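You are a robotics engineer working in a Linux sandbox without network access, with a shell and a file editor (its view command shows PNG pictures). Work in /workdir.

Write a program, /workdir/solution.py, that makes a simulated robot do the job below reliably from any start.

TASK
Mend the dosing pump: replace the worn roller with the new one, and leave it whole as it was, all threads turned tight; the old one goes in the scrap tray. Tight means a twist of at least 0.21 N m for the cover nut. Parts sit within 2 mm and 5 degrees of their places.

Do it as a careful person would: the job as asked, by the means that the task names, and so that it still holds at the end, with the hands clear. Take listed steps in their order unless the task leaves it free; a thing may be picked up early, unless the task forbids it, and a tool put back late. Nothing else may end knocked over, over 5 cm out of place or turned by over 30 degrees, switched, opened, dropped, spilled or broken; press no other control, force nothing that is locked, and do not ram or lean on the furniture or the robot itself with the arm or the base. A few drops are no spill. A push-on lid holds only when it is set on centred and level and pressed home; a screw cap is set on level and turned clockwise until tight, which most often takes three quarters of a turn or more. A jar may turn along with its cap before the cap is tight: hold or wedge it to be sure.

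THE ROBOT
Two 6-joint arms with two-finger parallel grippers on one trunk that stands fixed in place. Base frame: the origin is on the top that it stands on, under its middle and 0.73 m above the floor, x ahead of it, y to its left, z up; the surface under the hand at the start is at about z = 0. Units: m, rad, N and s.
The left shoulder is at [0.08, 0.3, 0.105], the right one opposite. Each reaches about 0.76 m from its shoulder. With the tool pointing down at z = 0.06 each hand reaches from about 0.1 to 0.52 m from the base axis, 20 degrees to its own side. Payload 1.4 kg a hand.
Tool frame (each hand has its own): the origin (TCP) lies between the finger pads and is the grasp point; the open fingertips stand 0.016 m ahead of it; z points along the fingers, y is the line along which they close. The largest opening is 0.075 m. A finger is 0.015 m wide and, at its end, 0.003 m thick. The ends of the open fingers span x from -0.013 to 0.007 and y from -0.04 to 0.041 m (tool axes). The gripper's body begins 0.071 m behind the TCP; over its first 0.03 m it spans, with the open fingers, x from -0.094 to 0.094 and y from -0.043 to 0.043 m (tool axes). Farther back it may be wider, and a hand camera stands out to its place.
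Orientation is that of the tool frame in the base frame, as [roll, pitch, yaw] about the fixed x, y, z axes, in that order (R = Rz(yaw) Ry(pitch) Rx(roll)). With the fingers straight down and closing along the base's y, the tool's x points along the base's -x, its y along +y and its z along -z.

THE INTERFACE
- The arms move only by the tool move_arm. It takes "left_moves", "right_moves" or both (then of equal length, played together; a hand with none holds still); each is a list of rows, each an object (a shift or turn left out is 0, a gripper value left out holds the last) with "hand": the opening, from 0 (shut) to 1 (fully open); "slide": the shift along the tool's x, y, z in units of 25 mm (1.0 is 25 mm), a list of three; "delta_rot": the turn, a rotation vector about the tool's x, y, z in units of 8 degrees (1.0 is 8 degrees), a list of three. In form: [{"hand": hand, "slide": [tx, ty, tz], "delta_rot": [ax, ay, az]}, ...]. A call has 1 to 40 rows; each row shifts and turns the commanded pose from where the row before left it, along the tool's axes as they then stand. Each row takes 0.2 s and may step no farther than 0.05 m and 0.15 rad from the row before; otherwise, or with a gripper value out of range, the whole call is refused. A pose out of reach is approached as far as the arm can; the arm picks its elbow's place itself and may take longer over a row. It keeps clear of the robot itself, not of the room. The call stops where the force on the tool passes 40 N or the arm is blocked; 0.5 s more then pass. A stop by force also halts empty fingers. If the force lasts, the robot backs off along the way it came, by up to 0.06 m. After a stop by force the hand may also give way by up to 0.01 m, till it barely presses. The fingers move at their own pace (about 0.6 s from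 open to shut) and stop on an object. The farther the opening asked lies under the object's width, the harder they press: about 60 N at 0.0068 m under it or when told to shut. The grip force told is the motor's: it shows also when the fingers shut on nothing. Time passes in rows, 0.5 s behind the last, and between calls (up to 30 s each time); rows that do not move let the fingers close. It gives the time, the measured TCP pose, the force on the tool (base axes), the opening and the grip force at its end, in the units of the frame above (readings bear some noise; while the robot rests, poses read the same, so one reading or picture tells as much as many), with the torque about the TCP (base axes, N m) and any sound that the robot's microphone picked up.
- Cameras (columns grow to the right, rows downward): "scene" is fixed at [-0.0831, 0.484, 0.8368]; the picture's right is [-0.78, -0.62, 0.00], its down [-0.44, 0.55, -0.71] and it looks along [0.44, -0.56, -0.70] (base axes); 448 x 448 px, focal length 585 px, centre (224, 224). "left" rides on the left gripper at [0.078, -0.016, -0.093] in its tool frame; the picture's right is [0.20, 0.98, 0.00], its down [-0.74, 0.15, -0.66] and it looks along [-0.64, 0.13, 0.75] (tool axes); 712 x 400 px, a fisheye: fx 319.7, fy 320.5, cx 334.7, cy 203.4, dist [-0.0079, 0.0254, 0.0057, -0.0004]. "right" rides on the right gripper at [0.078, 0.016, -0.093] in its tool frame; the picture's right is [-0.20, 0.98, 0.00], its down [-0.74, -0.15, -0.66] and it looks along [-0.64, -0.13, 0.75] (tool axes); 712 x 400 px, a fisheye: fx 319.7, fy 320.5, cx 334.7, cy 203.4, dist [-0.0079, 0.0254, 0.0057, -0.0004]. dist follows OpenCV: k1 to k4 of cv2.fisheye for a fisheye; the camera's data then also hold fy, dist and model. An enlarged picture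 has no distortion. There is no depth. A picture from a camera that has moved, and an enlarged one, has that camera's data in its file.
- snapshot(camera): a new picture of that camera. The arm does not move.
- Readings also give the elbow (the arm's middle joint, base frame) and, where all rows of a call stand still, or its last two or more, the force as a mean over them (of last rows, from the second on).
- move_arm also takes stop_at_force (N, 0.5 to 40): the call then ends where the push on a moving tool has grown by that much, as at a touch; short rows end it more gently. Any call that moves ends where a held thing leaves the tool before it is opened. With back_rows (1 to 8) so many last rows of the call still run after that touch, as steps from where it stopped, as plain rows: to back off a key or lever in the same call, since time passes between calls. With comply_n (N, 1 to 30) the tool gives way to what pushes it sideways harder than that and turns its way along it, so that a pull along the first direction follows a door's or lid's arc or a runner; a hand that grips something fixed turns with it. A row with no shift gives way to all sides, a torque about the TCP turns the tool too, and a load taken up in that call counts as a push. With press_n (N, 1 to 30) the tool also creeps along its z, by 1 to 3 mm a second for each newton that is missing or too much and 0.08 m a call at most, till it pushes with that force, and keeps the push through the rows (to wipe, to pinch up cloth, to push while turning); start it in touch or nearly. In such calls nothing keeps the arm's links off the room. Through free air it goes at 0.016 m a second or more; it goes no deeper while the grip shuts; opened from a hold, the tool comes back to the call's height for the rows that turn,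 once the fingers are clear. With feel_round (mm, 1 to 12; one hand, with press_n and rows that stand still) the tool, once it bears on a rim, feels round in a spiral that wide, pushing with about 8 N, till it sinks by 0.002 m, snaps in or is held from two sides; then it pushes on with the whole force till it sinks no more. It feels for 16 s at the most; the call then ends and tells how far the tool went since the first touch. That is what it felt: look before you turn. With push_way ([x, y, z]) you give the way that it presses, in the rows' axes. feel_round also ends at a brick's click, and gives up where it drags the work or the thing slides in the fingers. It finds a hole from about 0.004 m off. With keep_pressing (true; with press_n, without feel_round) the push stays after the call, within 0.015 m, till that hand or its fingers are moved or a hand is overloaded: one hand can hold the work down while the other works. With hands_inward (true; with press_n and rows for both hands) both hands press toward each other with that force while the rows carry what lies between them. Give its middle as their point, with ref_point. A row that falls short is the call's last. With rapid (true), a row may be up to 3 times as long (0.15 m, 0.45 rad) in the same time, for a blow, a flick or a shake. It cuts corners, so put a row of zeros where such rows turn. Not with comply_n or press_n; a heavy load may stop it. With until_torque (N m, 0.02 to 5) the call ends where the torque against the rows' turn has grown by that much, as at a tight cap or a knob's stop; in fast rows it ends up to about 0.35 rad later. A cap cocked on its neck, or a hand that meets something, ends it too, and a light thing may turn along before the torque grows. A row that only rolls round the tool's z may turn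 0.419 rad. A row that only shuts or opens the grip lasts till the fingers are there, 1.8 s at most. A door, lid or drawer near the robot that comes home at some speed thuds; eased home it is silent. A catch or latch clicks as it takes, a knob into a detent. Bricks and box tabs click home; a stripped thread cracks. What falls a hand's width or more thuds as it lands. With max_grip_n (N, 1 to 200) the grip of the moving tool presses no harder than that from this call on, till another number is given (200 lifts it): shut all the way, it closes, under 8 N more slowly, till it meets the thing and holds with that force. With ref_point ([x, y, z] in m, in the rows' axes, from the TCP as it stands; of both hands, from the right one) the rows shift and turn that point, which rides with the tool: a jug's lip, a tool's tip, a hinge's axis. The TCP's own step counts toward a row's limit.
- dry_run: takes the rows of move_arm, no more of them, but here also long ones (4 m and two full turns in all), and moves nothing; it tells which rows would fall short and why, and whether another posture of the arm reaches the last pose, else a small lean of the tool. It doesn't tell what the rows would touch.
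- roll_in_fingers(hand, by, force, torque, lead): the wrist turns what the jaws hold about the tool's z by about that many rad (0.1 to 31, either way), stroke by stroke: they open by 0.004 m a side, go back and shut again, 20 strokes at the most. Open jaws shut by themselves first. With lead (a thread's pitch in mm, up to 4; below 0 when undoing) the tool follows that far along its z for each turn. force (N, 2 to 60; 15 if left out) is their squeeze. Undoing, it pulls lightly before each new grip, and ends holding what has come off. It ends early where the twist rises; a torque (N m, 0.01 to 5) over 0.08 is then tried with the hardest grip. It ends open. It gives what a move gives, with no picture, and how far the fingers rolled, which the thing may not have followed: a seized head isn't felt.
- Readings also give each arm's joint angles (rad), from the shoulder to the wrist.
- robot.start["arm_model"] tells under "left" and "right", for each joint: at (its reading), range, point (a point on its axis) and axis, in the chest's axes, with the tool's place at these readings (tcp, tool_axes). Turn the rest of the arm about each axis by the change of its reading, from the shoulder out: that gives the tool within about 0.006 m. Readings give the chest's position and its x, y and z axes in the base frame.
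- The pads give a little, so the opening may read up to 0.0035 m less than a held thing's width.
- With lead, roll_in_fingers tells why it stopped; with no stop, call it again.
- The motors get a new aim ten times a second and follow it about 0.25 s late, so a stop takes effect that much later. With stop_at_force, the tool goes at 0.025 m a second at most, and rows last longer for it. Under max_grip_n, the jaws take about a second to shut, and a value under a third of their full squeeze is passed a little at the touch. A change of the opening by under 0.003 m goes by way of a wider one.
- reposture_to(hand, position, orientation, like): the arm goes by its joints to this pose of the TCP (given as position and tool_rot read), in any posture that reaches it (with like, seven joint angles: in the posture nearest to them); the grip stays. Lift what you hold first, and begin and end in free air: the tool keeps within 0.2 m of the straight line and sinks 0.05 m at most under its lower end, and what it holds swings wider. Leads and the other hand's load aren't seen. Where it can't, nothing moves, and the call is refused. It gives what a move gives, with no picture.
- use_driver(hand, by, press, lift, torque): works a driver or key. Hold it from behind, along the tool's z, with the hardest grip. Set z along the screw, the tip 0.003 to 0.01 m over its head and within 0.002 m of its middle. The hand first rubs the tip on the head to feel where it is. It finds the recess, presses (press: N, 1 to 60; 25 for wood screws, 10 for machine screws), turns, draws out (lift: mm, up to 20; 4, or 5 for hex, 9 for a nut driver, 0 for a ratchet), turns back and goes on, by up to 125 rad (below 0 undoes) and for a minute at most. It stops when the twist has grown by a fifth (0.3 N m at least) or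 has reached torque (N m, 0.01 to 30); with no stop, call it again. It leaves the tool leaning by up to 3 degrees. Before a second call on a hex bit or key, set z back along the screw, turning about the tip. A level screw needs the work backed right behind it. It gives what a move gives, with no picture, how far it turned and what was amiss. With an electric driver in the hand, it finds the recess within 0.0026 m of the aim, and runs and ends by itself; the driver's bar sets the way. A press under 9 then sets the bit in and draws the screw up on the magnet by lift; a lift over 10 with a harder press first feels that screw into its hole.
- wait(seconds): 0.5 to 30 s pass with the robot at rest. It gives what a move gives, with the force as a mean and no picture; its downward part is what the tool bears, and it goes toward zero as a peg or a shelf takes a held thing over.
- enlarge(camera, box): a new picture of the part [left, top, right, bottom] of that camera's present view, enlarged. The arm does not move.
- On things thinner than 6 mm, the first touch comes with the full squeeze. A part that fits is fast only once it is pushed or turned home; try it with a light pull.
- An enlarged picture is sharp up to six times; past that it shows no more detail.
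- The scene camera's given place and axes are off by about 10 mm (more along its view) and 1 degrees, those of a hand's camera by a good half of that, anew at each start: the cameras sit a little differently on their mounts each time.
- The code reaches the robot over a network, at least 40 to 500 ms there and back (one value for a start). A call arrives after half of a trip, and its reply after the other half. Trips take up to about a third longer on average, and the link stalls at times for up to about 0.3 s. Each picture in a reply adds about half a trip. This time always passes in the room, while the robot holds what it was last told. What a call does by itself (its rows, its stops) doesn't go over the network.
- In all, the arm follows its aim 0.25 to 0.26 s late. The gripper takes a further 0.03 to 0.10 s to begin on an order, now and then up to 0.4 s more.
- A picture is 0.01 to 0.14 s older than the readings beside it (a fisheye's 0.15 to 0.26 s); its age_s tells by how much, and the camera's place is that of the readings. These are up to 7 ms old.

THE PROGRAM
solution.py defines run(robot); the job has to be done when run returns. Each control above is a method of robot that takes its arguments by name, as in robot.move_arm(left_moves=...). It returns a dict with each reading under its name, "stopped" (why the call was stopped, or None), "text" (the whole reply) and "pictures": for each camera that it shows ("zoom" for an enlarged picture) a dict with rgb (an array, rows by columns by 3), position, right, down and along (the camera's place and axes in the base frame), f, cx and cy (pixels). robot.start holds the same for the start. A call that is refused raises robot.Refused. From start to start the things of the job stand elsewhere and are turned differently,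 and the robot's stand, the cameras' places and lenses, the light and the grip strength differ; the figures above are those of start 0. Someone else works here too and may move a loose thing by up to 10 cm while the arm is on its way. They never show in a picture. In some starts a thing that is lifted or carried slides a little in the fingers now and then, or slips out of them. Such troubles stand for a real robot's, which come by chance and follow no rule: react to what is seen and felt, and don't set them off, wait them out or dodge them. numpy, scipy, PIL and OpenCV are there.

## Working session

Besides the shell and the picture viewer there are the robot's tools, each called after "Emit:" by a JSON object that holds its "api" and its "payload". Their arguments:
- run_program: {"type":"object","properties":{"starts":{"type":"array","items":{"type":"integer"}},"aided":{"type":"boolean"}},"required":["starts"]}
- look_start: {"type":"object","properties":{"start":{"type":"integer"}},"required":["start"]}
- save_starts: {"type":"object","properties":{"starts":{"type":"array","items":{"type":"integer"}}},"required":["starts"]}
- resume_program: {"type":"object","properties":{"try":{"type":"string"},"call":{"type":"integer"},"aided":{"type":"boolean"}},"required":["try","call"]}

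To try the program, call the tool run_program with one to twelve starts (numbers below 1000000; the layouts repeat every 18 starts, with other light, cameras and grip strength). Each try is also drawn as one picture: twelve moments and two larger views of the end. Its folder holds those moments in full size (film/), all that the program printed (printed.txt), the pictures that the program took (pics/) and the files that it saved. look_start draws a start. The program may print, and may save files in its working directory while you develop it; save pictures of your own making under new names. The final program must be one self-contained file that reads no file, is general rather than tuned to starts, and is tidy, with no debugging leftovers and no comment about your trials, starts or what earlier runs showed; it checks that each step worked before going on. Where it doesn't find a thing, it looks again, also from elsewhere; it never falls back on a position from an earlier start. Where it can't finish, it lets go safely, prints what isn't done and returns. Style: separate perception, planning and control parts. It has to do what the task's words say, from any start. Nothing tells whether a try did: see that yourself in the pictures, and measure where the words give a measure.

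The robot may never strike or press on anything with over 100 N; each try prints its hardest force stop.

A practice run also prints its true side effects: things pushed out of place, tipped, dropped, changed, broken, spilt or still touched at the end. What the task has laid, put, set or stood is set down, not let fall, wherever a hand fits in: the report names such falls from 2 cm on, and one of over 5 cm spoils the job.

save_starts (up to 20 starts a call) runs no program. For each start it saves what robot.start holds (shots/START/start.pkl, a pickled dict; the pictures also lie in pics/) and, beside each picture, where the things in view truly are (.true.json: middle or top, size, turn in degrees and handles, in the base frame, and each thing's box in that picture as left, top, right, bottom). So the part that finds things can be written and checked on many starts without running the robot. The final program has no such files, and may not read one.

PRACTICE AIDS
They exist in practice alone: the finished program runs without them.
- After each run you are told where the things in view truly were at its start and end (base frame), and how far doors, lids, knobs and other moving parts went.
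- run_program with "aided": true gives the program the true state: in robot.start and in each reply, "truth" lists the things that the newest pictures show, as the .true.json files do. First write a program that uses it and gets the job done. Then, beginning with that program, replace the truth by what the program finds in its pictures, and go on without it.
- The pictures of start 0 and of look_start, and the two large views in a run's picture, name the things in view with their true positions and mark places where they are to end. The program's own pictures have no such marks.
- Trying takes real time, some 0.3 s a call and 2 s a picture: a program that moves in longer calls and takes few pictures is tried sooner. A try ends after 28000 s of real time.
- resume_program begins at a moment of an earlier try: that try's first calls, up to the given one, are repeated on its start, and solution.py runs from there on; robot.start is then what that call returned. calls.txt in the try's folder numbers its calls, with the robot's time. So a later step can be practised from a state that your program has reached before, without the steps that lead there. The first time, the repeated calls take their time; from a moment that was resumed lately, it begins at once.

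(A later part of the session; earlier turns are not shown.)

```bash
cd /workdir/dev; cat src/60_plan.py src/70_arm.py
```

```text
# ======================================================================================
# Planning
# ======================================================================================

FINGER_SLACK, POST_CLEARANCE = 0.005, 0.005


class Setback(Exception):
    """A step did not go as planned. The beliefs are up to date, so it can be tried again."""


def hand_axes(heading, pitch):
    """The fingers point down and, by the pitch, along the heading; the camera is behind them."""
    return rot(Z * heading) @ rot(-Y * pitch) @ np.diag([-1.0, 1, -1])


def grasp_pose(kind, foot, heading, pitch):
    """The tool's pose for gripping a thing that stands at `foot`."""
    axes = hand_axes(heading, pitch)
    tips = (np.array([(FINGER_NEAR, 0, FINGER_TIP), (FINGER_FAR, 0, FINGER_TIP)]) - PAD) @ axes[2]
    return frame(foot + Z * (kind.grip - tips.min()) - axes @ PAD, axes)


def placing_pose(hold, foot, heading):
    """The tool's pose that makes its load stand upright at `foot`."""
    up = hold[:3, 2]
    side = unit(Y - up * up[1])
    axes = rot(Z * heading) @ np.array([np.cross(side, up), side, up])
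    return frame(foot - axes @ hold[:3, 3], axes)


def surface_points(kind):
    return np.vstack([solid.rim(solid.radius, height)[0] for solid in round_solids(kind)
                      for height in np.linspace(solid.bottom, solid.top, 4)])


class Planner:
    """Chooses poses and routes that the arm reaches and that keep the hand and its load off the things."""

    MARGIN = 0.012

    def __init__(self, arm, bench):
        self.arm, self.bench, self.calibration = arm, bench, arm.calibration

    @property
    def shoulder(self):
        return apply(self.calibration.base, self.arm.chain.points[0]) * [1, 1, 0]

    def azimuth(self, point):
        away = point - self.shoulder
        return np.arctan2(away[1], away[0])

    def joints(self, tool):
        seed, azimuth = self.arm.chain.home.copy(), self.azimuth(tool[:3, 3])
        seed[[0, 5]] = azimuth, wrap(azimuth - yaw_of(tool))
        return self.calibration.joints_for(tool, seed, 0.02)

    def cloud(self, opening):
        """Points on the hand and its load, in the tool's frame."""
        load = self.bench.load
        return np.vstack([hand_points(opening)] + ([apply(self.bench.hold, surface_points(load.kind))] if load else []))

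    @staticmethod
    def room(tools, cloud, bodies):
        """For each pose of the tool, the least distance from the cloud to the bodies."""
        points = np.array([apply(tool, cloud) for tool in tools])
        low, distance = points[..., 2] < 0.16, np.ones(points.shape[:2])
        if bodies:
            distance[low] = Body(bodies).distance(points[low])
        return distance.min(1)

    def above(self, tool, height, cloud):
        """Joint angles that lift the cloud's lowest point to this height, leaning the hand outward if need be."""
        across = rot(Z * self.azimuth(tool[:3, 3])) @ -Y
        for lean in np.radians([0, 10, 20, 30]):
            pose = frame(tool[:3, 3], rot(across * lean) @ tool[:3, :3])
            joints = self.joints(raised(pose, max(0.0, height - apply(pose, cloud)[:, 2].min())))
            if joints is not None:
                return joints
        return None

    def between(self, stops):
        """Joint angles, one for each row, from stop to stop."""
        path = []
        for here, there in zip(stops, stops[1:]):
            length = np.linalg.norm(self.arm.chain.tool(there)[:3, 3] - self.arm.chain.tool(here)[:3, 3])
            count = int(max(length / 0.025, np.abs(there - here).max() / 0.11)) + 1
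            if count > 1 or length > 0.002 or there is stops[-1]:
                path += [*np.linspace(here, there, count + 1)[1:], there]
        return path

    def route(self, goal, opening):
        """The lowest way to the goal that keeps clear of the things, or None."""
        start, end = self.arm.tool, self.joints(goal)
        if end is None:
            return None
        cloud, bodies = self.cloud(max(opening, self.arm.gap)), self.bench.bodies(self.bench.load)
        ends = self.room([start, goal], cloud, bodies)
        for height in [0.0] * bool(apart(start, goal) < 0.03) + [0.045, 0.075, 0.105, 0.14, 0.165]:
            stops = [self.above(start, height, cloud), self.above(goal, height, cloud)]
            if any(stop is None for stop in stops):
                continue
            path = self.between([self.arm.q, *stops, end])
            tools = [self.calibration.tool(q) for q in path]
            gone = np.array([[np.linalg.norm((tool - pose)[:3, 3]) for pose in (start, goal)] for tool in tools])
            need = np.minimum((ends - 0.003 + 0.1 * gone).min(1), self.MARGIN)
            if (self.room(tools, cloud, bodies) >= need).all():
                return path
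        return None

    def choose(self, options, opening, hover=0.0, target=None):
        """The cheapest of the (cost, pose) options, counting a tight fit as a cost, and the way to `hover` above it."""
        options = [(cost, pose) for cost, pose in options if self.joints(pose) is not None]
        if not options:
            raise Setback("the place is out of reach")
        cloud, bodies = hand_points(opening), self.bench.bodies(target)
        rooms = np.array([self.room([raised(pose, hover * k) for k in (0, 0.3, 0.6, 1)], cloud, bodies).min()
                          for _, pose in options])
        headroom = self.bench.ground.headroom(np.array([apply(pose, cloud[cloud[:, 2] < -0.05]) for _, pose in options]))
        costs = [cost for cost, _ in options] + 1000 * np.maximum(0.008 - rooms, 0) + 200 * np.maximum(0.02 - headroom.min(1), 0)
        for k in np.argsort(costs):
            pose = options[k][1]
            if rooms[k] < 0.001 or apply(pose, cloud)[:, 2].min() < 0.001:
                continue
            path = self.route(raised(pose, hover), opening)
            if path and self.arm.reaches(path + [self.joints(raised(pose, -0.005 * bool(hover)))]):
                return pose, path
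        raise Setback("there is no clear way for the hand")

    def headings(self, point, best=None, period=0.0):
        """Headings for the hand at a point, with their costs. With a period, only those that repeat the best one."""
        azimuth = self.azimuth(point)
        best = azimuth if best is None else best
        turns = wrap(np.arange(0, 2 * np.pi - 1e-6, period or np.pi / 12))
        return [(3 * abs(turn) + 2 * abs(wrap(best + turn - azimuth)), best + turn) for turn in turns
                if abs(wrap(best + turn - azimuth)) < 2.0]

    def grasp(self, thing, angles=None):
        """The height from which to come down on a thing, a pose for gripping it, and the way there."""
        kind, foot = thing.kind, thing.pose[:3, 3]
        top = max(kind.post if thing.seated else 0.0, foot[2] + kind.height)
        hover = max(top + 0.008 - foot[2] - kind.grip, 0.0 if thing.seated else 0.03)
        best = self.azimuth(foot)
        if kind.period:
            # In line with a hole, the fingers stand between the pins that come up through the disc.
            best += wrap(yaw_of(thing.pose) - best, kind.period / 2)
        options = [(0, *angles)] if angles else [
            (cost + 2 * rank, heading, np.radians(pitch))
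            for rank, pitch in enumerate(kind.pitches) for cost, heading in self.headings(foot, best, kind.period / 2)]
        options = [(cost, grasp_pose(kind, foot, heading, pitch)) for cost, heading, pitch in options]
        if thing.seated and not angles:
            options = [(cost, pose) for cost, pose in options
                       if self.joints(raised(pose, kind.post + POST_CLEARANCE - foot[2])) is not None]
        return (hover, *self.choose(options, kind.width + 2 * FINGER_SLACK, hover, thing))

    def stroke(self):
        """The pitch and the headings, in the order that undoes it, for the longest stroke round the nut."""
        seat = self.bench.nut.seat[:3, 3]
        for half, pitch in product(np.radians([100, 80, 60, 40]), np.radians([0, 5, 10, 15])):
            headings = self.azimuth(seat) + np.linspace(-half, half, int(half / 0.06))
            poses = [grasp_pose(NUT, seat + 0.011 * Z, heading, pitch) for heading in headings]
            if all(self.joints(pose) is not None for pose in [*poses, raised(poses[0], 0.012), raised(poses[-1], 0.012)]):
                return pitch, headings
        raise Setback("the nut is out of reach")

    def placing(self, places, hover, yaw=None):
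        """A pose that stands the load at one of the (cost, foot) places, and the way to `hover` above it."""
        load, hold = self.bench.load, self.bench.hold
        best = None if yaw is None else yaw - yaw_of(placing_pose(hold, np.zeros(3), 0.0) @ hold)
        options = [(cost + extra, placing_pose(hold, foot, heading)) for cost, foot in places
                   for extra, heading in self.headings(foot, best, 0.0 if yaw is None else load.kind.period)]
        return self.choose(options, load.kind.width + 2 * FINGER_SLACK, hover, load)

    def parking_places(self):
        """Clear places for the load on the table, handy for the arm and away from the other things."""
        kind, points = self.bench.load.kind, TABLE[::5, ::5].reshape(-1, 3)
        reach = np.linalg.norm(points - self.shoulder, axis=1)
        bodies = Body(self.bench.bodies(self.bench.load))
        gap = np.min([bodies.distance(points + Z * height) for height in (0.002, 0.015)], axis=0) - kind.radius
        clear = on_table(self.bench.ground.clearance(), points) - kind.radius
        costs = (20 * np.linalg.norm(points - self.bench.pump[:3, 3], axis=1) + 150 * np.maximum(0.06 - gap, 0)
                 + 150 * np.maximum(0.04 - clear, 0) + 150 * np.maximum(np.abs(reach - 0.3) - 0.05, 0))
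        costs[(gap < 0.015) | (clear < 0.008)] = np.inf
        places = []
        for k in np.argsort(costs):
            if len(places) == 5 or costs[k] == np.inf:
                break
            if all(np.linalg.norm(points[k] - other) > 0.035 for _, other in places):
                places.append((costs[k], points[k]))
        return places

    def tray_places(self):
        """Places on the tray's floor, the middle first."""
        return [(0.8 * (abs(x) + abs(y)), apply(self.bench.tray.pose, (0.015 * x, 0.025 * y, TRAY_FLOOR)))
                for x in (-1, 0, 1) for y in (-1, 0, 1)]

    def pump_views(self):
        """Poses that show the pump from different sides."""
        middle = self.bench.pump[:3, 3]
        for turn, pitch, back, height in ((0, 20, 0.1, 0.18), (-55, 20, 0.08, 0.17), (35, 18, 0.08, 0.17), (0, 15, 0.04, 0.16)):
            heading = self.azimuth(middle) + np.radians(turn)
            yield frame(middle + Z * height - back * rot(Z * heading) @ X, hand_axes(heading, np.radians(pitch)))

    def overlook(self, points, interest):
        """The way to a pose high over the table that shows the most of the points of interest from near by."""
        options, bodies = [], self.bench.bodies(self.bench.load)
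        for reach, azimuth, spin in product((0.2, 0.27, 0.34), np.radians([-10, 15, 40, 65]), np.radians([-70, 0, 70])):
            pose = frame(self.shoulder + rot(Z * azimuth) @ (reach, 0, 0.185),
                         hand_axes(azimuth, np.radians(18)) @ rot(-Z * spin))
            camera = self.arm.camera_at(pose)
            nearness = np.minimum(0.25 / np.linalg.norm(points - camera.eye, axis=1), 1) ** 2
            options.append((-100 * (interest * nearness)[camera.shows(points, bodies)].sum() / interest.sum(), pose))
        return self.choose(options, self.arm.opening, target=self.bench.load)[1]


# ======================================================================================
# Control
# ======================================================================================


class Arm:
    """Moves one arm by true poses of its tool, allowing for the joints' friction, and takes its pictures."""

    FRICTION_LAG = np.array([0.004, 0.009, 0.011, 0.009, 0.006, 0.007])
    FULL_OPENING = 0.075

    def __init__(self, robot, side):
        self.robot, self.side = robot, side
        self.chain = Chain(robot.start, side)
        self.lens = robot.start["pictures"][side]
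        self.q, self.opening, self.calibration = self.chain.home, self.FULL_OPENING, None
        self.read(robot.start)
        self.calibration = Calibration(self.chain, inv(self.reading) @ camera_pose(self.lens))
        self.forget_command()

    def read(self, reply):
        side, before = self.side, self.q
        self.stopped = reply.get("stopped") or ("out of reach" if "out of reach" in reply["text"] else None)
        self.reading = frame(reply[side + "_position"], Rotation.from_euler("xyz", reply[side + "_tool_rot"]).as_matrix())
        joints = np.array(reply[side + "_joint angles"])[Chain.USED]
        solved = self.chain.solve(self.reading, joints, -0.15)
        self.q = joints if solved is None else (joints + solved) / 2
        self.gap, self.torque = reply[side + "_finger_gap"], np.array(reply[side + "_wrist_torque"])
        if self.calibration:
            self.calibration.moved(before, self.q)

    def forget_command(self):
        """After a stop, the command lies where the arm is."""
        self.command, self.aim = self.reading, self.q.copy()
        self.way, self.trim = np.zeros(6), np.zeros(6)

    @property
    def tool(self):
        return self.calibration.tool(self.q)

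    def rows(self, aims, longest=(0.045, 0.14)):
        """The rows that take the command through these joint angles."""
        rows, command = [], self.command
        for aim in aims:
            step = difference(self.chain.tool(aim), command)
            pieces = int(max(np.linalg.norm(step[:3]) / longest[0], np.linalg.norm(step[3:]) / longest[1])) + 1
            for _ in range(pieces):
                axes = command[:3, :3].T
                rows.append({"hand": self.opening / self.FULL_OPENING,
                             "slide": (axes @ step[:3] / pieces / 0.025).tolist(),
                             "delta_rot": (axes @ step[3:] / pieces / np.radians(8)).tolist()})
                command = nudged(command, step / pieces)
        return rows

    def reaches(self, path):
        """Asks the robot whether the path keeps clear of its own body."""
        if any(q is None for q in path):
            return False
        rows = self.rows(path[::-(len(path) // 30 + 1)][::-1], (1.0, 1.0))
        return "short" not in self.robot.dry_run(**{self.side + "_moves": rows})["text"]

    def send(self, aims, **options):
        """Commands these joint angles in turn; tells whether the arm got through them unstopped."""
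        rows = self.rows(aims)
        self.command, self.aim = self.chain.tool(aims[-1]), aims[-1]
        for first in range(0, len(rows), 40):
            self.read(self.robot.move_arm(**{self.side + "_moves": rows[first:first + 40]}, **options))
            if self.stopped:
                self.forget_command()
                return False
        return True

    def move(self, path, free=True, **options):
        """Goes along joint angles, leading each joint by its friction. In free air it learns what is left over."""
        aims, before = [], self.q
        for q in path:
            self.way = np.clip(self.way + (q - before) / 0.002, -1, 1)
            aims.append(np.clip(q + self.trim + self.way * self.FRICTION_LAG, self.chain.low + 0.002, self.chain.high - 0.002))
            before = q
        done = self.send(aims + aims[-1:], **options)
        if done and free:
            self.trim = self.trim + 0.4 * np.clip(path[-1] - self.q, -0.03, 0.03)
        return done

    def follow(self, poses, stride=0.02, free=True, **options):
        """Goes along straight lines through the poses; `stride` is the way for one row."""
        path, q, last = [], self.q, self.tool
        for pose in poses:
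            step = difference(pose, last)
            count = int(max(np.linalg.norm(step[:3]) / stride, np.linalg.norm(step[3:]) / 0.135)) + 1
            for k in range(1, count + 1):
                q = self.calibration.joints_for(nudged(last, step * k / count), q, 0.005)
                if q is None:
                    self.stopped = "out of reach"
                    return False
                path.append(q)
            last = pose
        return self.move(path, free, **options)

    def settle(self, pose, point=PAD, within=0.001, tries=5):
        """Works the tool onto a pose nearby, till the given point of it is there."""
        for _ in range(tries):
            miss = apply(pose, point) - apply(self.tool, point)
            if np.linalg.norm(miss * [1, 1, 0.5]) < within or not self.follow([pose]):
                return

    def set_opening(self, opening, **options):
        self.opening = opening
        return self.send([self.aim] * 2, **options)

    def camera_at(self, tool):
        """The middle of the camera's view from a pose of the tool."""
        mount, half = self.calibration.mount, np.full(2, len(self.lens["rgb"]) / 2)
        return Camera(tool @ mount, self.lens["f"], half, 2 * half, [Body(finger_solids(self.gap), inv(mount))])

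    def picture(self, point=None, radius=0.1):
        """An enlarged picture round a point, or of the middle of the camera's view."""
        camera = self.camera_at(self.tool)
        rows, columns = np.shape(self.lens["rgb"])[:2]
        middle, half = np.array([self.lens["cx"], rows / 2]), rows / 2
        if point is not None:
            local = apply(inv(camera.pose), point)
            off_axis = np.arctan2(np.hypot(*local[:2]), local[2])
            middle = [self.lens["cx"], self.lens["cy"]] + self.lens["f"] * off_axis * unit(local[:2])
            half = np.clip(self.lens["f"] * np.arctan2(radius, np.linalg.norm(local)), 55, rows / 2)
        middle = np.clip(middle, half, np.array([columns, rows]) - half)
        box = [int(round(v)) for v in (*(middle - half), *(middle + half))]
        zoom = self.robot.enlarge(camera=self.side, box=box)["pictures"]["zoom"]
        return View(zoom, camera.pose, self.q, camera.riders)
```

```bash
cd /workdir/dev; cat src/80_skills.py src/90_job.py
```

```text
class Hand:
    """The skills of the working hand. Each looks before it touches, and checks what came of it."""

    def __init__(self, arm, bench):
        self.arm, self.bench, self.eyes, self.planner = arm, bench, Eyes(arm, bench), Planner(arm, bench)

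    # ----- moving

    def check(self):
        arm, load = self.arm, self.bench.load
        if load and arm.gap < load.kind.width - 0.006:
            self.let_go().forget()
            raise Setback(f"the {load.kind.name} slipped out of the fingers")
        if arm.stopped:
            raise Setback(f"the arm stopped: {arm.stopped}")

    def travel(self, path):
        self.arm.move(path)
        self.check()

    def glide(self, pose, free=True):
        self.arm.follow([pose], 0.006, free)
        self.check()

    def settle(self, pose, point=PAD):
        self.arm.settle(pose, point)
        self.check()

    @property
    def load_pose(self):
        return self.arm.tool @ self.bench.hold

    def let_go(self):
        """Notes that the load is no longer in the hand."""
        load, self.bench.load = self.bench.load, None
        load.pose = levelled(self.load_pose)
        return load

    # ----- looking round

    def views(self, place, height, width):
        """Pictures from one overlook after another, the surroundings of a place first."""
        points = TABLE[::8, ::8].reshape(-1, 3)
        interest = np.exp(-(np.linalg.norm((points - place)[:, :2], axis=1) / width) ** 2) + 1e-3
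        points = points + height * Z
        if not self.bench.load:
            self.arm.opening = Arm.FULL_OPENING
        for _ in range(8):
            self.travel(self.planner.overlook(points, interest))
            view = self.eyes.look()
            yield view
            interest[view.shows(points, self.bench.bodies())] *= 0.1

    def take_in(self, view):
        """Learns all that a wide view tells of the pump, the table and the things that are missing."""
        self.eyes.see_pump(view)
        for thing in self.bench.things:
            if thing.pose is None and (thing.last_place is not None or thing in (self.bench.roller, self.bench.tray)):
                self.eyes.find(view, thing)
        self.eyes.see_ground(view)

    def search(self, thing):
        if thing.pose is not None:
            return
        place = self.bench.pump[:3, 3] if thing.last_place is None else thing.last_place
        for view in self.views(place, thing.kind.patch[0], 0.2 if thing.last_place is None else 0.1):
            self.take_in(view)
            if thing.pose is not None:
                return
        thing.missed_at.clear()
        raise Setback(f"the {thing.kind.name} was not found")

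    # ----- taking

    def grip(self, thing, angles=None):
        """Shuts the fingers on a thing, measuring it afresh from above and from between the fingers."""
        self.search(thing)
        hover, pose, path = self.planner.grasp(thing, angles)
        self.arm.opening = thing.kind.width + 2 * FINGER_SLACK
        self.travel(path)
        for height in (hover, 0.0):
            before = thing.pose
            if not self.eyes.see_again(thing) or apart(before, thing.pose) > 0.015:
                self.glide(raised(pose, hover))
                raise Setback(f"the {thing.kind.name} is not where it was")
            pose = thing.pose @ inv(before) @ pose
            self.settle(raised(pose, height))
            if height:
                self.glide(pose)
        self.shut(thing, hover)

    def shut(self, thing, hover):
        arm, kind = self.arm, thing.kind
        arm.set_opening(0.0)
        if not -0.005 < arm.gap - kind.width < 0.002:
            arm.set_opening(max(arm.gap, kind.width) + 2 * FINGER_SLACK)
            self.glide(raised(arm.tool, hover))
            raise Setback(f"the fingers missed the {kind.name}")
        self.bench.load, self.bench.hold = thing, inv(arm.tool) @ thing.pose
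        self.bench.hold[1, 3] = 0.0

    def lift(self):
        """Draws the load straight up, clear of its post or the table."""
        load = self.bench.load
        height = load.kind.post + POST_CLEARANCE if load.seated else load.pose[2, 3] + 0.025
        load.seated = False
        self.glide(raised(self.arm.tool, height - self.load_pose[2, 3]), free=False)
        self.measure_load()

    def measure_load(self, near_pump=False):
        kind = self.bench.load.kind
        middle = apply(self.load_pose, Z * kind.height / 2)
        view = self.eyes.look(middle - 0.015 * Z * near_pump, kind.radius + (0.045 if near_pump else 0.025))
        if near_pump:
            self.eyes.see_pump(view)
        return self.eyes.see_load(view)

    def pick_up(self, thing):
        if self.bench.load is not thing:
            self.grip(thing)
            self.lift()

    # ----- putting

    def press(self, pose, depth):
        """Aims the load `depth` below a pose; tells how far above that pose it has come to rest."""
        self.glide(raised(pose, -depth) @ inv(self.bench.hold), free=False)
        return self.load_pose[2, 3] - pose[2, 3]

    def release(self, top):
        """Eases off, opens, and lifts the fingertips over this height."""
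        arm = self.arm
        arm.follow([arm.tool], free=False)
        load = self.let_go()
        arm.set_opening(load.kind.width + 2 * FINGER_SLACK)
        self.glide(raised(arm.tool, top + 0.008 - load.pose[2, 3] - load.kind.grip))

    def go_over(self, places, hover, yaw=None):
        """Carries the load to `hover` above one of the places; gives the pose that it is to have there."""
        pose, path = self.planner.placing(places, hover, yaw)
        self.travel(path)
        return levelled(pose @ self.bench.hold)

    def set_down(self, place):
        """Lowers the load till it stands, lets go, and looks at it."""
        load = self.bench.load
        self.measure_load()
        self.glide(raised(place, 0.008) @ inv(self.bench.hold))
        for depth in (0.004, 0.008, 0.012):
            if self.press(place, depth) > 0.0025 - depth:
                break
        self.release(place[2, 3] + load.kind.height + 0.015)
        load.pose = frame(np.r_[load.pose[:2, 3], place[2, 3]], load.pose[:3, :3])
        return self.eyes.see_again(load)

    def thread_on(self, yaw=None):
        """Lowers the load over its post, ledge by ledge; gives the pose of its seat."""
        load, kind = self.bench.load, self.bench.load.kind
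        seat = self.go_over([(0, load.seat[:3, 3])], kind.post + POST_CLEARANCE - kind.seat, yaw)
        if yaw is not None and kind.period:
            seat = level(seat[:3, 3], yaw_of(seat) + wrap(yaw - yaw_of(seat), kind.period))
        for ledge in kind.ledges:
            pose = raised(seat, ledge - kind.seat)
            for shift in ((0, 0), (0, 0), (1, 0), (-1, 0), (0, 1), (0, -1)):
                aim = frame(rot(Z * yaw_of(self.arm.tool)) @ (*shift, 0) * 0.0015) @ pose
                self.glide(raised(aim, 0.004) @ inv(self.bench.hold), free=ledge == kind.post)
                self.measure_load(near_pump=True)
                self.settle(raised(aim, 0.003) @ inv(self.bench.hold), self.bench.hold[:3, 3])
                if self.press(aim, 0.006) < -0.003:
                    break
            else:
                self.glide(raised(seat, kind.post + POST_CLEARANCE - kind.seat) @ inv(self.bench.hold), free=False)
                raise Setback(f"the {kind.name} does not go on")
        return seat

    def fit(self, thing):
        """Puts a part on its seat in the pump."""
        kind = thing.kind
        seat = self.thread_on(None if kind is ROLLER else yaw_of(thing.seat))
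        self.press(seat, 0.004)
        self.release(kind.post)
        thing.pose, thing.seated = seat, True
        height = self.eyes.see_seated(thing)
        if height is None or height > 0.0018:
            thing.pose = raised(seat, height or 0.0)
            raise Setback(f"the {kind.name} is not down on its seat")

    # ----- the nut

    def swing(self, pitch, headings, bias=0.0, **options):
        """Turns the hand round the nut through the headings, aimed `bias` above its grip."""
        foot = self.bench.nut.pose[:3, 3] + bias * Z
        return self.arm.follow([grasp_pose(NUT, foot, heading, pitch) for heading in headings], **options)

    def regrip(self, pitch, headings):
        """Opens, swings back through the headings, and shuts on the nut again."""
        nut = self.bench.nut
        self.bench.load = None
        self.swing(pitch, headings[:1], free=False)
        self.arm.set_opening(NUT.width + 2 * FINGER_SLACK)
        self.swing(pitch, headings[1:])
        self.check()
        self.settle(grasp_pose(NUT, nut.pose[:3, 3], headings[-1], pitch))
        self.shut(nut, 0.02)

    def follow_thread(self, turn):
        nut = self.bench.nut
        height = nut.pose[2, 3] - NUT.seat + THREAD_LEAD * turn / (2 * np.pi)
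        nut.pose = raised(nut.seat, np.clip(height, 0.0, THREAD_LENGTH))

    def unscrew(self):
        """Undoes the nut stroke by stroke, pulling lightly, till it comes up with the hand."""
        arm, nut = self.arm, self.bench.nut
        pitch, headings = self.planner.stroke()
        self.grip(nut, (headings[0], pitch))
        for _ in range(int(2.5 * THREAD_LENGTH / THREAD_LEAD * 2 * np.pi / np.ptp(headings))):
            self.follow_thread(np.ptp(headings))
            self.swing(pitch, headings, 0.0025, free=False)
            self.check()
            before = arm.tool[2, 3]
            self.swing(pitch, headings[-1:], 0.009, free=False)
            self.check()
            if arm.tool[2, 3] - before > 0.0035:
                return self.lift()
            self.regrip(pitch, headings[::-1])
        raise Setback("the nut does not come off")


# ======================================================================================
# The job
# ======================================================================================


class Repair:
    """The steps of the repair. Each can be begun again after a setback."""

    TRIES = 8

    def __init__(self, robot):
        self.arm, self.bench = Arm(robot, "right"), Bench()
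        self.hand = Hand(self.arm, self.bench)
        self.eyes, self.planner = self.hand.eyes, self.hand.planner

    def find_pump(self):
        hand, arm = self.hand, self.arm
        arm.follow([frame(arm.tool[:3, 3] + (-0.13, 0, 0.02), hand_axes(0, 0.25))])
        fingers_seen = self.eyes.see_fingers()
        for view in hand.views(np.array([0.3, -0.1, 0.0]), 0.06, 0.12):
            if self.eyes.find_pump(view):
                hand.take_in(view)
                break
        else:
            raise Setback("the pump was not found")
        if not (fingers_seen or self.eyes.see_fingers()):
            raise Setback("the hand's camera does not show the fingers")

    def survey(self):
        hand, bench = self.hand, self.bench
        for pose in self.planner.pump_views():
            path = self.planner.route(pose, self.arm.opening)
            if path:
                hand.travel(path)
                hand.take_in(self.eyes.look())
        hand.search(bench.roller)
        hand.search(bench.tray)

    def park(self, thing):
        """Puts the load down on a clear part of the table."""
        hand = self.hand
        hand.pick_up(thing)
        hand.set_down(hand.go_over(self.planner.parking_places(), 0.03))

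    def take_off_nut(self):
        if self.bench.nut.seated:
            self.hand.unscrew()
        self.take_off(self.bench.nut)

    def take_off(self, thing):
        if thing.seated or self.bench.load is thing:
            self.park(thing)

    def study(self, see, what):
        """Looks into the pump from one side after another till `see` has what it needs."""
        for pose in reversed(list(self.planner.pump_views())):
            path = self.planner.route(pose, self.arm.opening)
            if path:
                self.hand.travel(path)
                view = self.eyes.look(apply(self.bench.pump, 0.07 * Z), 0.075)
                if self.eyes.see_pump(view) and see(view):
                    return
        raise Setback(f"{what} could not be made out")

    def take_off_disc(self):
        if self.bench.rotor is None:
            self.study(self.eyes.see_rotor, "the rotor's pins")
        self.take_off(self.bench.disc)

    def scrap_worn_roller(self):
        hand, bench = self.hand, self.bench
        if bench.worn.seat is None:
            self.study(self.eyes.see_rollers, "the worn roller")
        hand.pick_up(bench.worn)
        hand.search(bench.tray)
        hand.go_over(self.planner.tray_places(), 0.07)
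        before = bench.tray.pose
        if not self.eyes.find(self.eyes.look(), bench.tray):
            bench.tray.last_place = before[:3, 3]
            raise Setback("the scrap tray is not where it was")
        hand.set_down(hand.go_over(self.planner.tray_places(), 0.035))

    def put_on(self, thing):
        self.hand.pick_up(thing)
        self.hand.fit(thing)
```

```bash
cd /workdir/dev; cat devtools.py trace.py exp6.py sub.py rec.py pic.py mont.py
```

```text
# ---------------------------------------------------------------- development only
import pickle, sys, os
np.set_printoptions(precision=4, suppress=True, linewidth=200)
def load_calls(path):
    out = []
    with open(path, 'rb') as f:
        while True:
            try: name, kw, r = pickle.load(f)
            except EOFError: return out
            out.append((name, kw, r))
def decoded(r):
    r = dict(r)
    r['pictures'] = {c: {**p, 'rgb': cv2.imdecode(p['rgb'], cv2.IMREAD_UNCHANGED)} for c, p in r.get('pictures', {}).items()}
    return r
class Recorder:
    """records calls; with replay=(run dir, n) the first n calls come from that run's record"""
    def __init__(s, robot, replay=None):
        s.robot, s.Refused, s.calls = robot, robot.Refused if robot else RuntimeError, []
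        s.old = load_calls('/workdir/runs/%s/calls.pkl' % replay[0])[:replay[1] + 1] if replay else []
        s.start = decoded(s.old[0][2]) if s.old else robot.start
        s.file = open('calls.pkl', 'wb'); s.keep('start', {}, s.start); s.last = s.start
    def keep(s, name, kw, r):
        r = dict(r)
        r['pictures'] = {c: {**p, 'rgb': cv2.imencode('.png', np.asarray(p['rgb']))[1]} for c, p in r.get('pictures', {}).items()}
        pickle.dump((name, kw, r), s.file); s.file.flush()
    def __getattr__(s, name):
        def call(**kw):
            n = len(s.calls) + 1
            if n < len(s.old):
                assert s.old[n][0] == name, ('replay differs', n, s.old[n][0], name)
                r = decoded(s.old[n][2])
            elif s.robot is None: raise SystemExit('end of record')
            else: r = getattr(s.robot, name)(**kw)
            s.keep(name, kw, r); s.calls.append(name); s.last = r; return r
        return call
LOG = None
def log(*a):
    global LOG
    if LOG is None: LOG = open('log.txt', 'w')
    print(*a, file=LOG, flush=True)
def mm(v): return (np.asarray(v) * 1e3).round(1)
def dg(v): return np.degrees(v).round(1)
COUNT = [0]
def overlay(view, bodies, tag, others=(), solid=True):
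    im = np.ascontiguousarray(view.rgb).copy()
    for b, col in zip(bodies, [(0, 255, 0), (255, 0, 255), (0, 255, 255), (255, 255, 0)] * 3):
        for p in outline(view, b, others, solid)[1]: cv2.circle(im, (int(p[0] * 16), int(p[1] * 16)), 16, col, -1, cv2.LINE_AA, 4)
    COUNT[0] += 1; os.makedirs('ov', exist_ok=True)
    cv2.imwrite(f'ov/{COUNT[0]:03d}_{tag}.jpg', im[..., ::-1], [cv2.IMWRITE_JPEG_QUALITY, 88])
def truth(r, name): return [t for t in r.get('truth', []) if t['name'] == name]
def tr(r, name): return [(mm(t['centre']), t.get('yaw'), t.get('tilt')) for t in truth(r, name)]
import functools, time
DEPTH = [0]
JOB = [None]
def true_of(kind):
    """newest true pose of a kind (base frame), from whatever replies have shown it"""
    return TRUE.get(kind.name)
TRUE = {}
def note_truth(r):
    for t in r.get('truth', []):
        n = {'pump cover': 'cover', 'roller': 'new roller'}.get(t['name'], t['name'])
        if n == 'new roller' and t.get('tilt', 0) == 0 and abs(t['centre'][2] - .061) < .0005 and 'pump' in TRUE and t['centre'][0] > TRUE['pump'][0]: continue
        if 'centre' in t: TRUE[n] = t
        if n == 'cover nut' and 'pump' not in TRUE: TRUE['pump'] = np.array(t['centre']) * [1, 1, 0]
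def in_pump(pose, kind):
    b = JOB[0].bench
    return apply(inv(b.pump) @ pose, Z * kind.height / 2)
def versus(thing, pose=None):
    pose = thing.pose if pose is None else pose
    t = true_of(thing.kind)
    if pose is None: return 'unknown' + (' true %s tilt %s' % (mm(t['centre'] - TRUE['pump']), t.get('tilt')) if t and 'pump' in TRUE else '')
    s = 'at %s yaw %s tilt %s' % (mm(in_pump(pose, thing.kind)), dg(yaw_of(inv(JOB[0].bench.pump) @ pose)), dg(tilt_of(pose)))
    if t and 'pump' in TRUE: s += ' | err %s true yaw %s tilt %s' % (mm(in_pump(pose, thing.kind) - (t['centre'] - TRUE['pump'])), t.get('yaw'), t.get('tilt'))
    return s
def say(*a):
    r = JOB[0].arm.robot
    log('%4d' % len(r.calls), ' ' * DEPTH[0] + ' '.join(str(x) for x in a))
def traced(cls, name, after=None, enter=False):
    f = getattr(cls, name)
    @functools.wraps(f)
    def g(self, *a, **k):
        tag = name + ''.join(' ' + x.kind.name for x in a if isinstance(x, Thing))
        if enter: say('>', tag); DEPTH[0] += 1
        try: r = f(self, *a, **k)
        except Setback as e:
            if enter: say('!', e)
            raise
        finally:
            if enter: DEPTH[0] -= 1
        if after: say(tag, after(self, r, *a, **k))
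        return r
    setattr(cls, name, g)
LASTFIT = [None, None]
def install(job):
    JOB[0] = job; b = job.bench; arm = job.arm; g = globals()
    read0 = Arm.read
    def read(self, reply):
        read0(self, reply); note_truth(reply); self.force = reply['right_wrist_force']
        x = [l for l in reply['text'].split('\n') if not l.startswith(('left_', 'right_', 't:', 'chest', 'right joints', 'truth'))]
        if x or self.stopped: say('   reply:', self.stopped, x)
    Arm.read = read; note_truth(arm.robot.start)
    pic0 = Arm.picture
    def picture(self, *a, **k):
        v = pic0(self, *a, **k); note_truth(self.robot.last); LASTFIT[0] = v; LASTFIT[1] = []; v.call = len(self.robot.calls); return v
    Arm.picture = picture
    align0 = g['align']
    def align(view, body, spread, others=(), solid=True):
        f = align0(view, body, spread, others, solid); LASTFIT[1].append((f, body, others)); return f
    g['align'] = align
    def fitinfo(tag, draw=True):
        F = [x for x in LASTFIT[1] if x[0]]; v = LASTFIT[0]; LASTFIT[1] = []
        if not F: COUNT[0] = v.call - 1; draw and overlay(v, [], tag); return 'no fit'
        f, body, others = max(F, key=lambda x: x[0].score); d = difference(f.pose, body.pose)
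        if draw: COUNT[0] = v.call - 1; overlay(v, [body.moved(f.pose)], tag, others)
        return 'score %.2f n %d moved %s %s' % (f.score, f.count, mm(d[:3]), dg(d[3:]))
    def state(): return 'F %s T %s gap %s' % (arm.force, arm.torque, mm(arm.gap))
    for n in ('grip', 'lift', 'set_down', 'thread_on', 'fit', 'unscrew', 'search', 'go_over', 'release', 'screw'):
        if hasattr(Hand, n): traced(Hand, n, enter=True)
    traced(Eyes, 'see_fingers', lambda s, r: '%s %s' % (r, fitinfo('fingers', False)))
    traced(Eyes, 'find_pump', lambda s, r, v: '%s %s' % (r, fitinfo('findpump')))
    traced(Eyes, 'see_pump', lambda s, r, *a: '%s %s' % (r, fitinfo('pump', not r)))
    traced(Eyes, 'see_rotor', lambda s, r, *a: '%s %s %s' % (r and dg(b.rotor), fitinfo('rotor'), versus(b.disc)))
    traced(Eyes, 'see_rollers', lambda s, r, *a: '%s %s %s' % (r, fitinfo('rollers'), r and versus(b.worn)))
    traced(Eyes, 'find', lambda s, r, v, t: '%s %s' % (fitinfo('find', r), versus(t)))
    traced(Eyes, 'see_again', lambda s, r, t: '%s %s %s' % (r, '' if t.seated else fitinfo('again'), versus(t)))
    traced(Eyes, 'see_seated', lambda s, r, t: '%s %s' % (r if r is None else mm(r), fitinfo('seated')))
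    traced(Eyes, 'see_load', lambda s, r, *a: '%s %s %s' % (r, fitinfo('load'), versus(b.load)))
    traced(Hand, 'press', lambda s, r, pose, depth: 'z %s depth %s -> %s off %s %s %s' % (mm(pose[2, 3]), mm(depth), mm(r), mm((s.load_pose - pose)[:2, 3]), state(), versus(b.load, s.load_pose)))
    traced(Hand, 'settle', lambda s, r, pose, point=PAD: 'miss %s %s head %s' % (mm(apply(arm.tool, point) - apply(pose, point)), dg(difference(arm.tool, pose)[3:]), dg(yaw_of(pose))))
    traced(Hand, 'shut', lambda s, r, t, *a: '%s pitch %s' % (state(), dg(np.pi - tilt_of(arm.tool))))
    traced(Hand, 'swing', lambda s, r, pitch, hs, bias=0, **k: 'bias %s miss %s head %s %s %s' % (mm(bias), mm(apply(arm.tool, PAD) - apply(grasp_pose(NUT, b.nut.pose[:3, 3], hs[-1], pitch), PAD)), dg(yaw_of(arm.tool)), dg(wrap(yaw_of(arm.tool) - hs[-1])), state()))
REPLAY = None
def run(robot):
    robot = Recorder(robot, REPLAY); job = Repair(robot); install(job); b = job.bench; h = job.hand; arm = job.arm
    def nut_on():
        h.pick_up(b.nut); seat = h.thread_on(); h.press(raised(seat, .006), .003)
    steps = [job.find_pump, job.survey, job.take_off_nut, lambda: job.take_off(b.cover), job.take_off_disc, job.scrap_worn_roller,
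             lambda: job.put_on(b.roller), lambda: job.put_on(b.disc), lambda: job.put_on(b.cover), nut_on]
    for i, step in enumerate(steps):
        for k in range(3):
            say('STEP', i, time.process_time())
            try: step(); break
            except Setback as e: say('SETBACK', e)
        else: return
def sub(path, old, new):
    path='/workdir/dev/src/'+path
    s=open(path).read(); assert s.count(old)==1,(path,old,s.count(old)); open(path,'w').write(s.replace(old,new))
def between(path, a, b, new):
    path='/workdir/dev/src/'+path
    s=open(path).read(); assert s.count(a)==1,(path,a,s.count(a)); i=s.index(a); j=s.index(b,i+1) if b else len(s)
    open(path,'w').write(s[:i]+new+s[j:])
import pickle, cv2, numpy as np, sys
def load_calls(run):
    out = []
    with open('/workdir/runs/%s/calls.pkl' % run, 'rb') as f:
        while True:
            try: out.append(pickle.load(f))
            except EOFError: return out
def extra(r): return [l for l in r['text'].split('\n') if not l.startswith(('left_', 'right_', 't:', 'chest', 'right joints'))]
if __name__ == '__main__':
    C = load_calls(sys.argv[1])
    for i in range(int(sys.argv[2]), min(len(C), int(sys.argv[3]) + 1)):
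        n, kw, r = C[i]
        print(i, n, {k: (len(v) if k.endswith('moves') else v) for k, v in kw.items()}, r.get('t'), r.get('right_position'), r.get('right_tool_rot'), 'F', r.get('right_wrist_force'), r.get('right_wrist_torque'), r.get('right_finger_gap'), extra(r) if n != 'enlarge' else '')
"""pic.py RUN cols width n[:l,t,r,b] ... -> dev/a.png"""
import sys; sys.path.insert(0,'/workdir/dev'); from mont import mont; from rec import load_calls; import cv2
C=load_calls(sys.argv[1]); ims=[]
for a in sys.argv[4:]:
    n,*b=a.split(':'); im=cv2.imdecode(C[int(n)][2]['pictures']['zoom']['rgb'],-1)
    if b: l,t,r,bb=map(int,b[0].split(',')); im=im[t:bb,l:r]
    ims.append(im)
mont(ims,'/workdir/dev/a.png',int(sys.argv[2]),int(sys.argv[3]))
import sys,numpy as np
from PIL import Image,ImageDraw
def mont(files,out,cols=2,w=None):
    ims=[Image.open(f).convert('RGB') if isinstance(f,str) else Image.fromarray(f) for f in files]
    if w: ims=[i.resize((w,int(i.height*w/i.width)),Image.LANCZOS) for i in ims]
    W=max(i.width for i in ims);rows=[ims[i:i+cols] for i in range(0,len(ims),cols)]
    H=[max(i.height for i in r) for r in rows]
    o=Image.new('RGB',(W*min(cols,len(ims)),sum(H)));y=0;k=0
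    for r,h in zip(rows,H):
        for j,i in enumerate(r):
            o.paste(i,(j*W,y))
            if isinstance(files[k],str): ImageDraw.Draw(o).text((j*W+3,y+3),files[k].split('/')[-1],fill=(255,255,0))
            k+=1
        y+=h
    o.save(out)
if __name__=='__main__':
    mont(sys.argv[3:],'/workdir/dev/a.png',int(sys.argv[1]),int(sys.argv[2]) or None)
```

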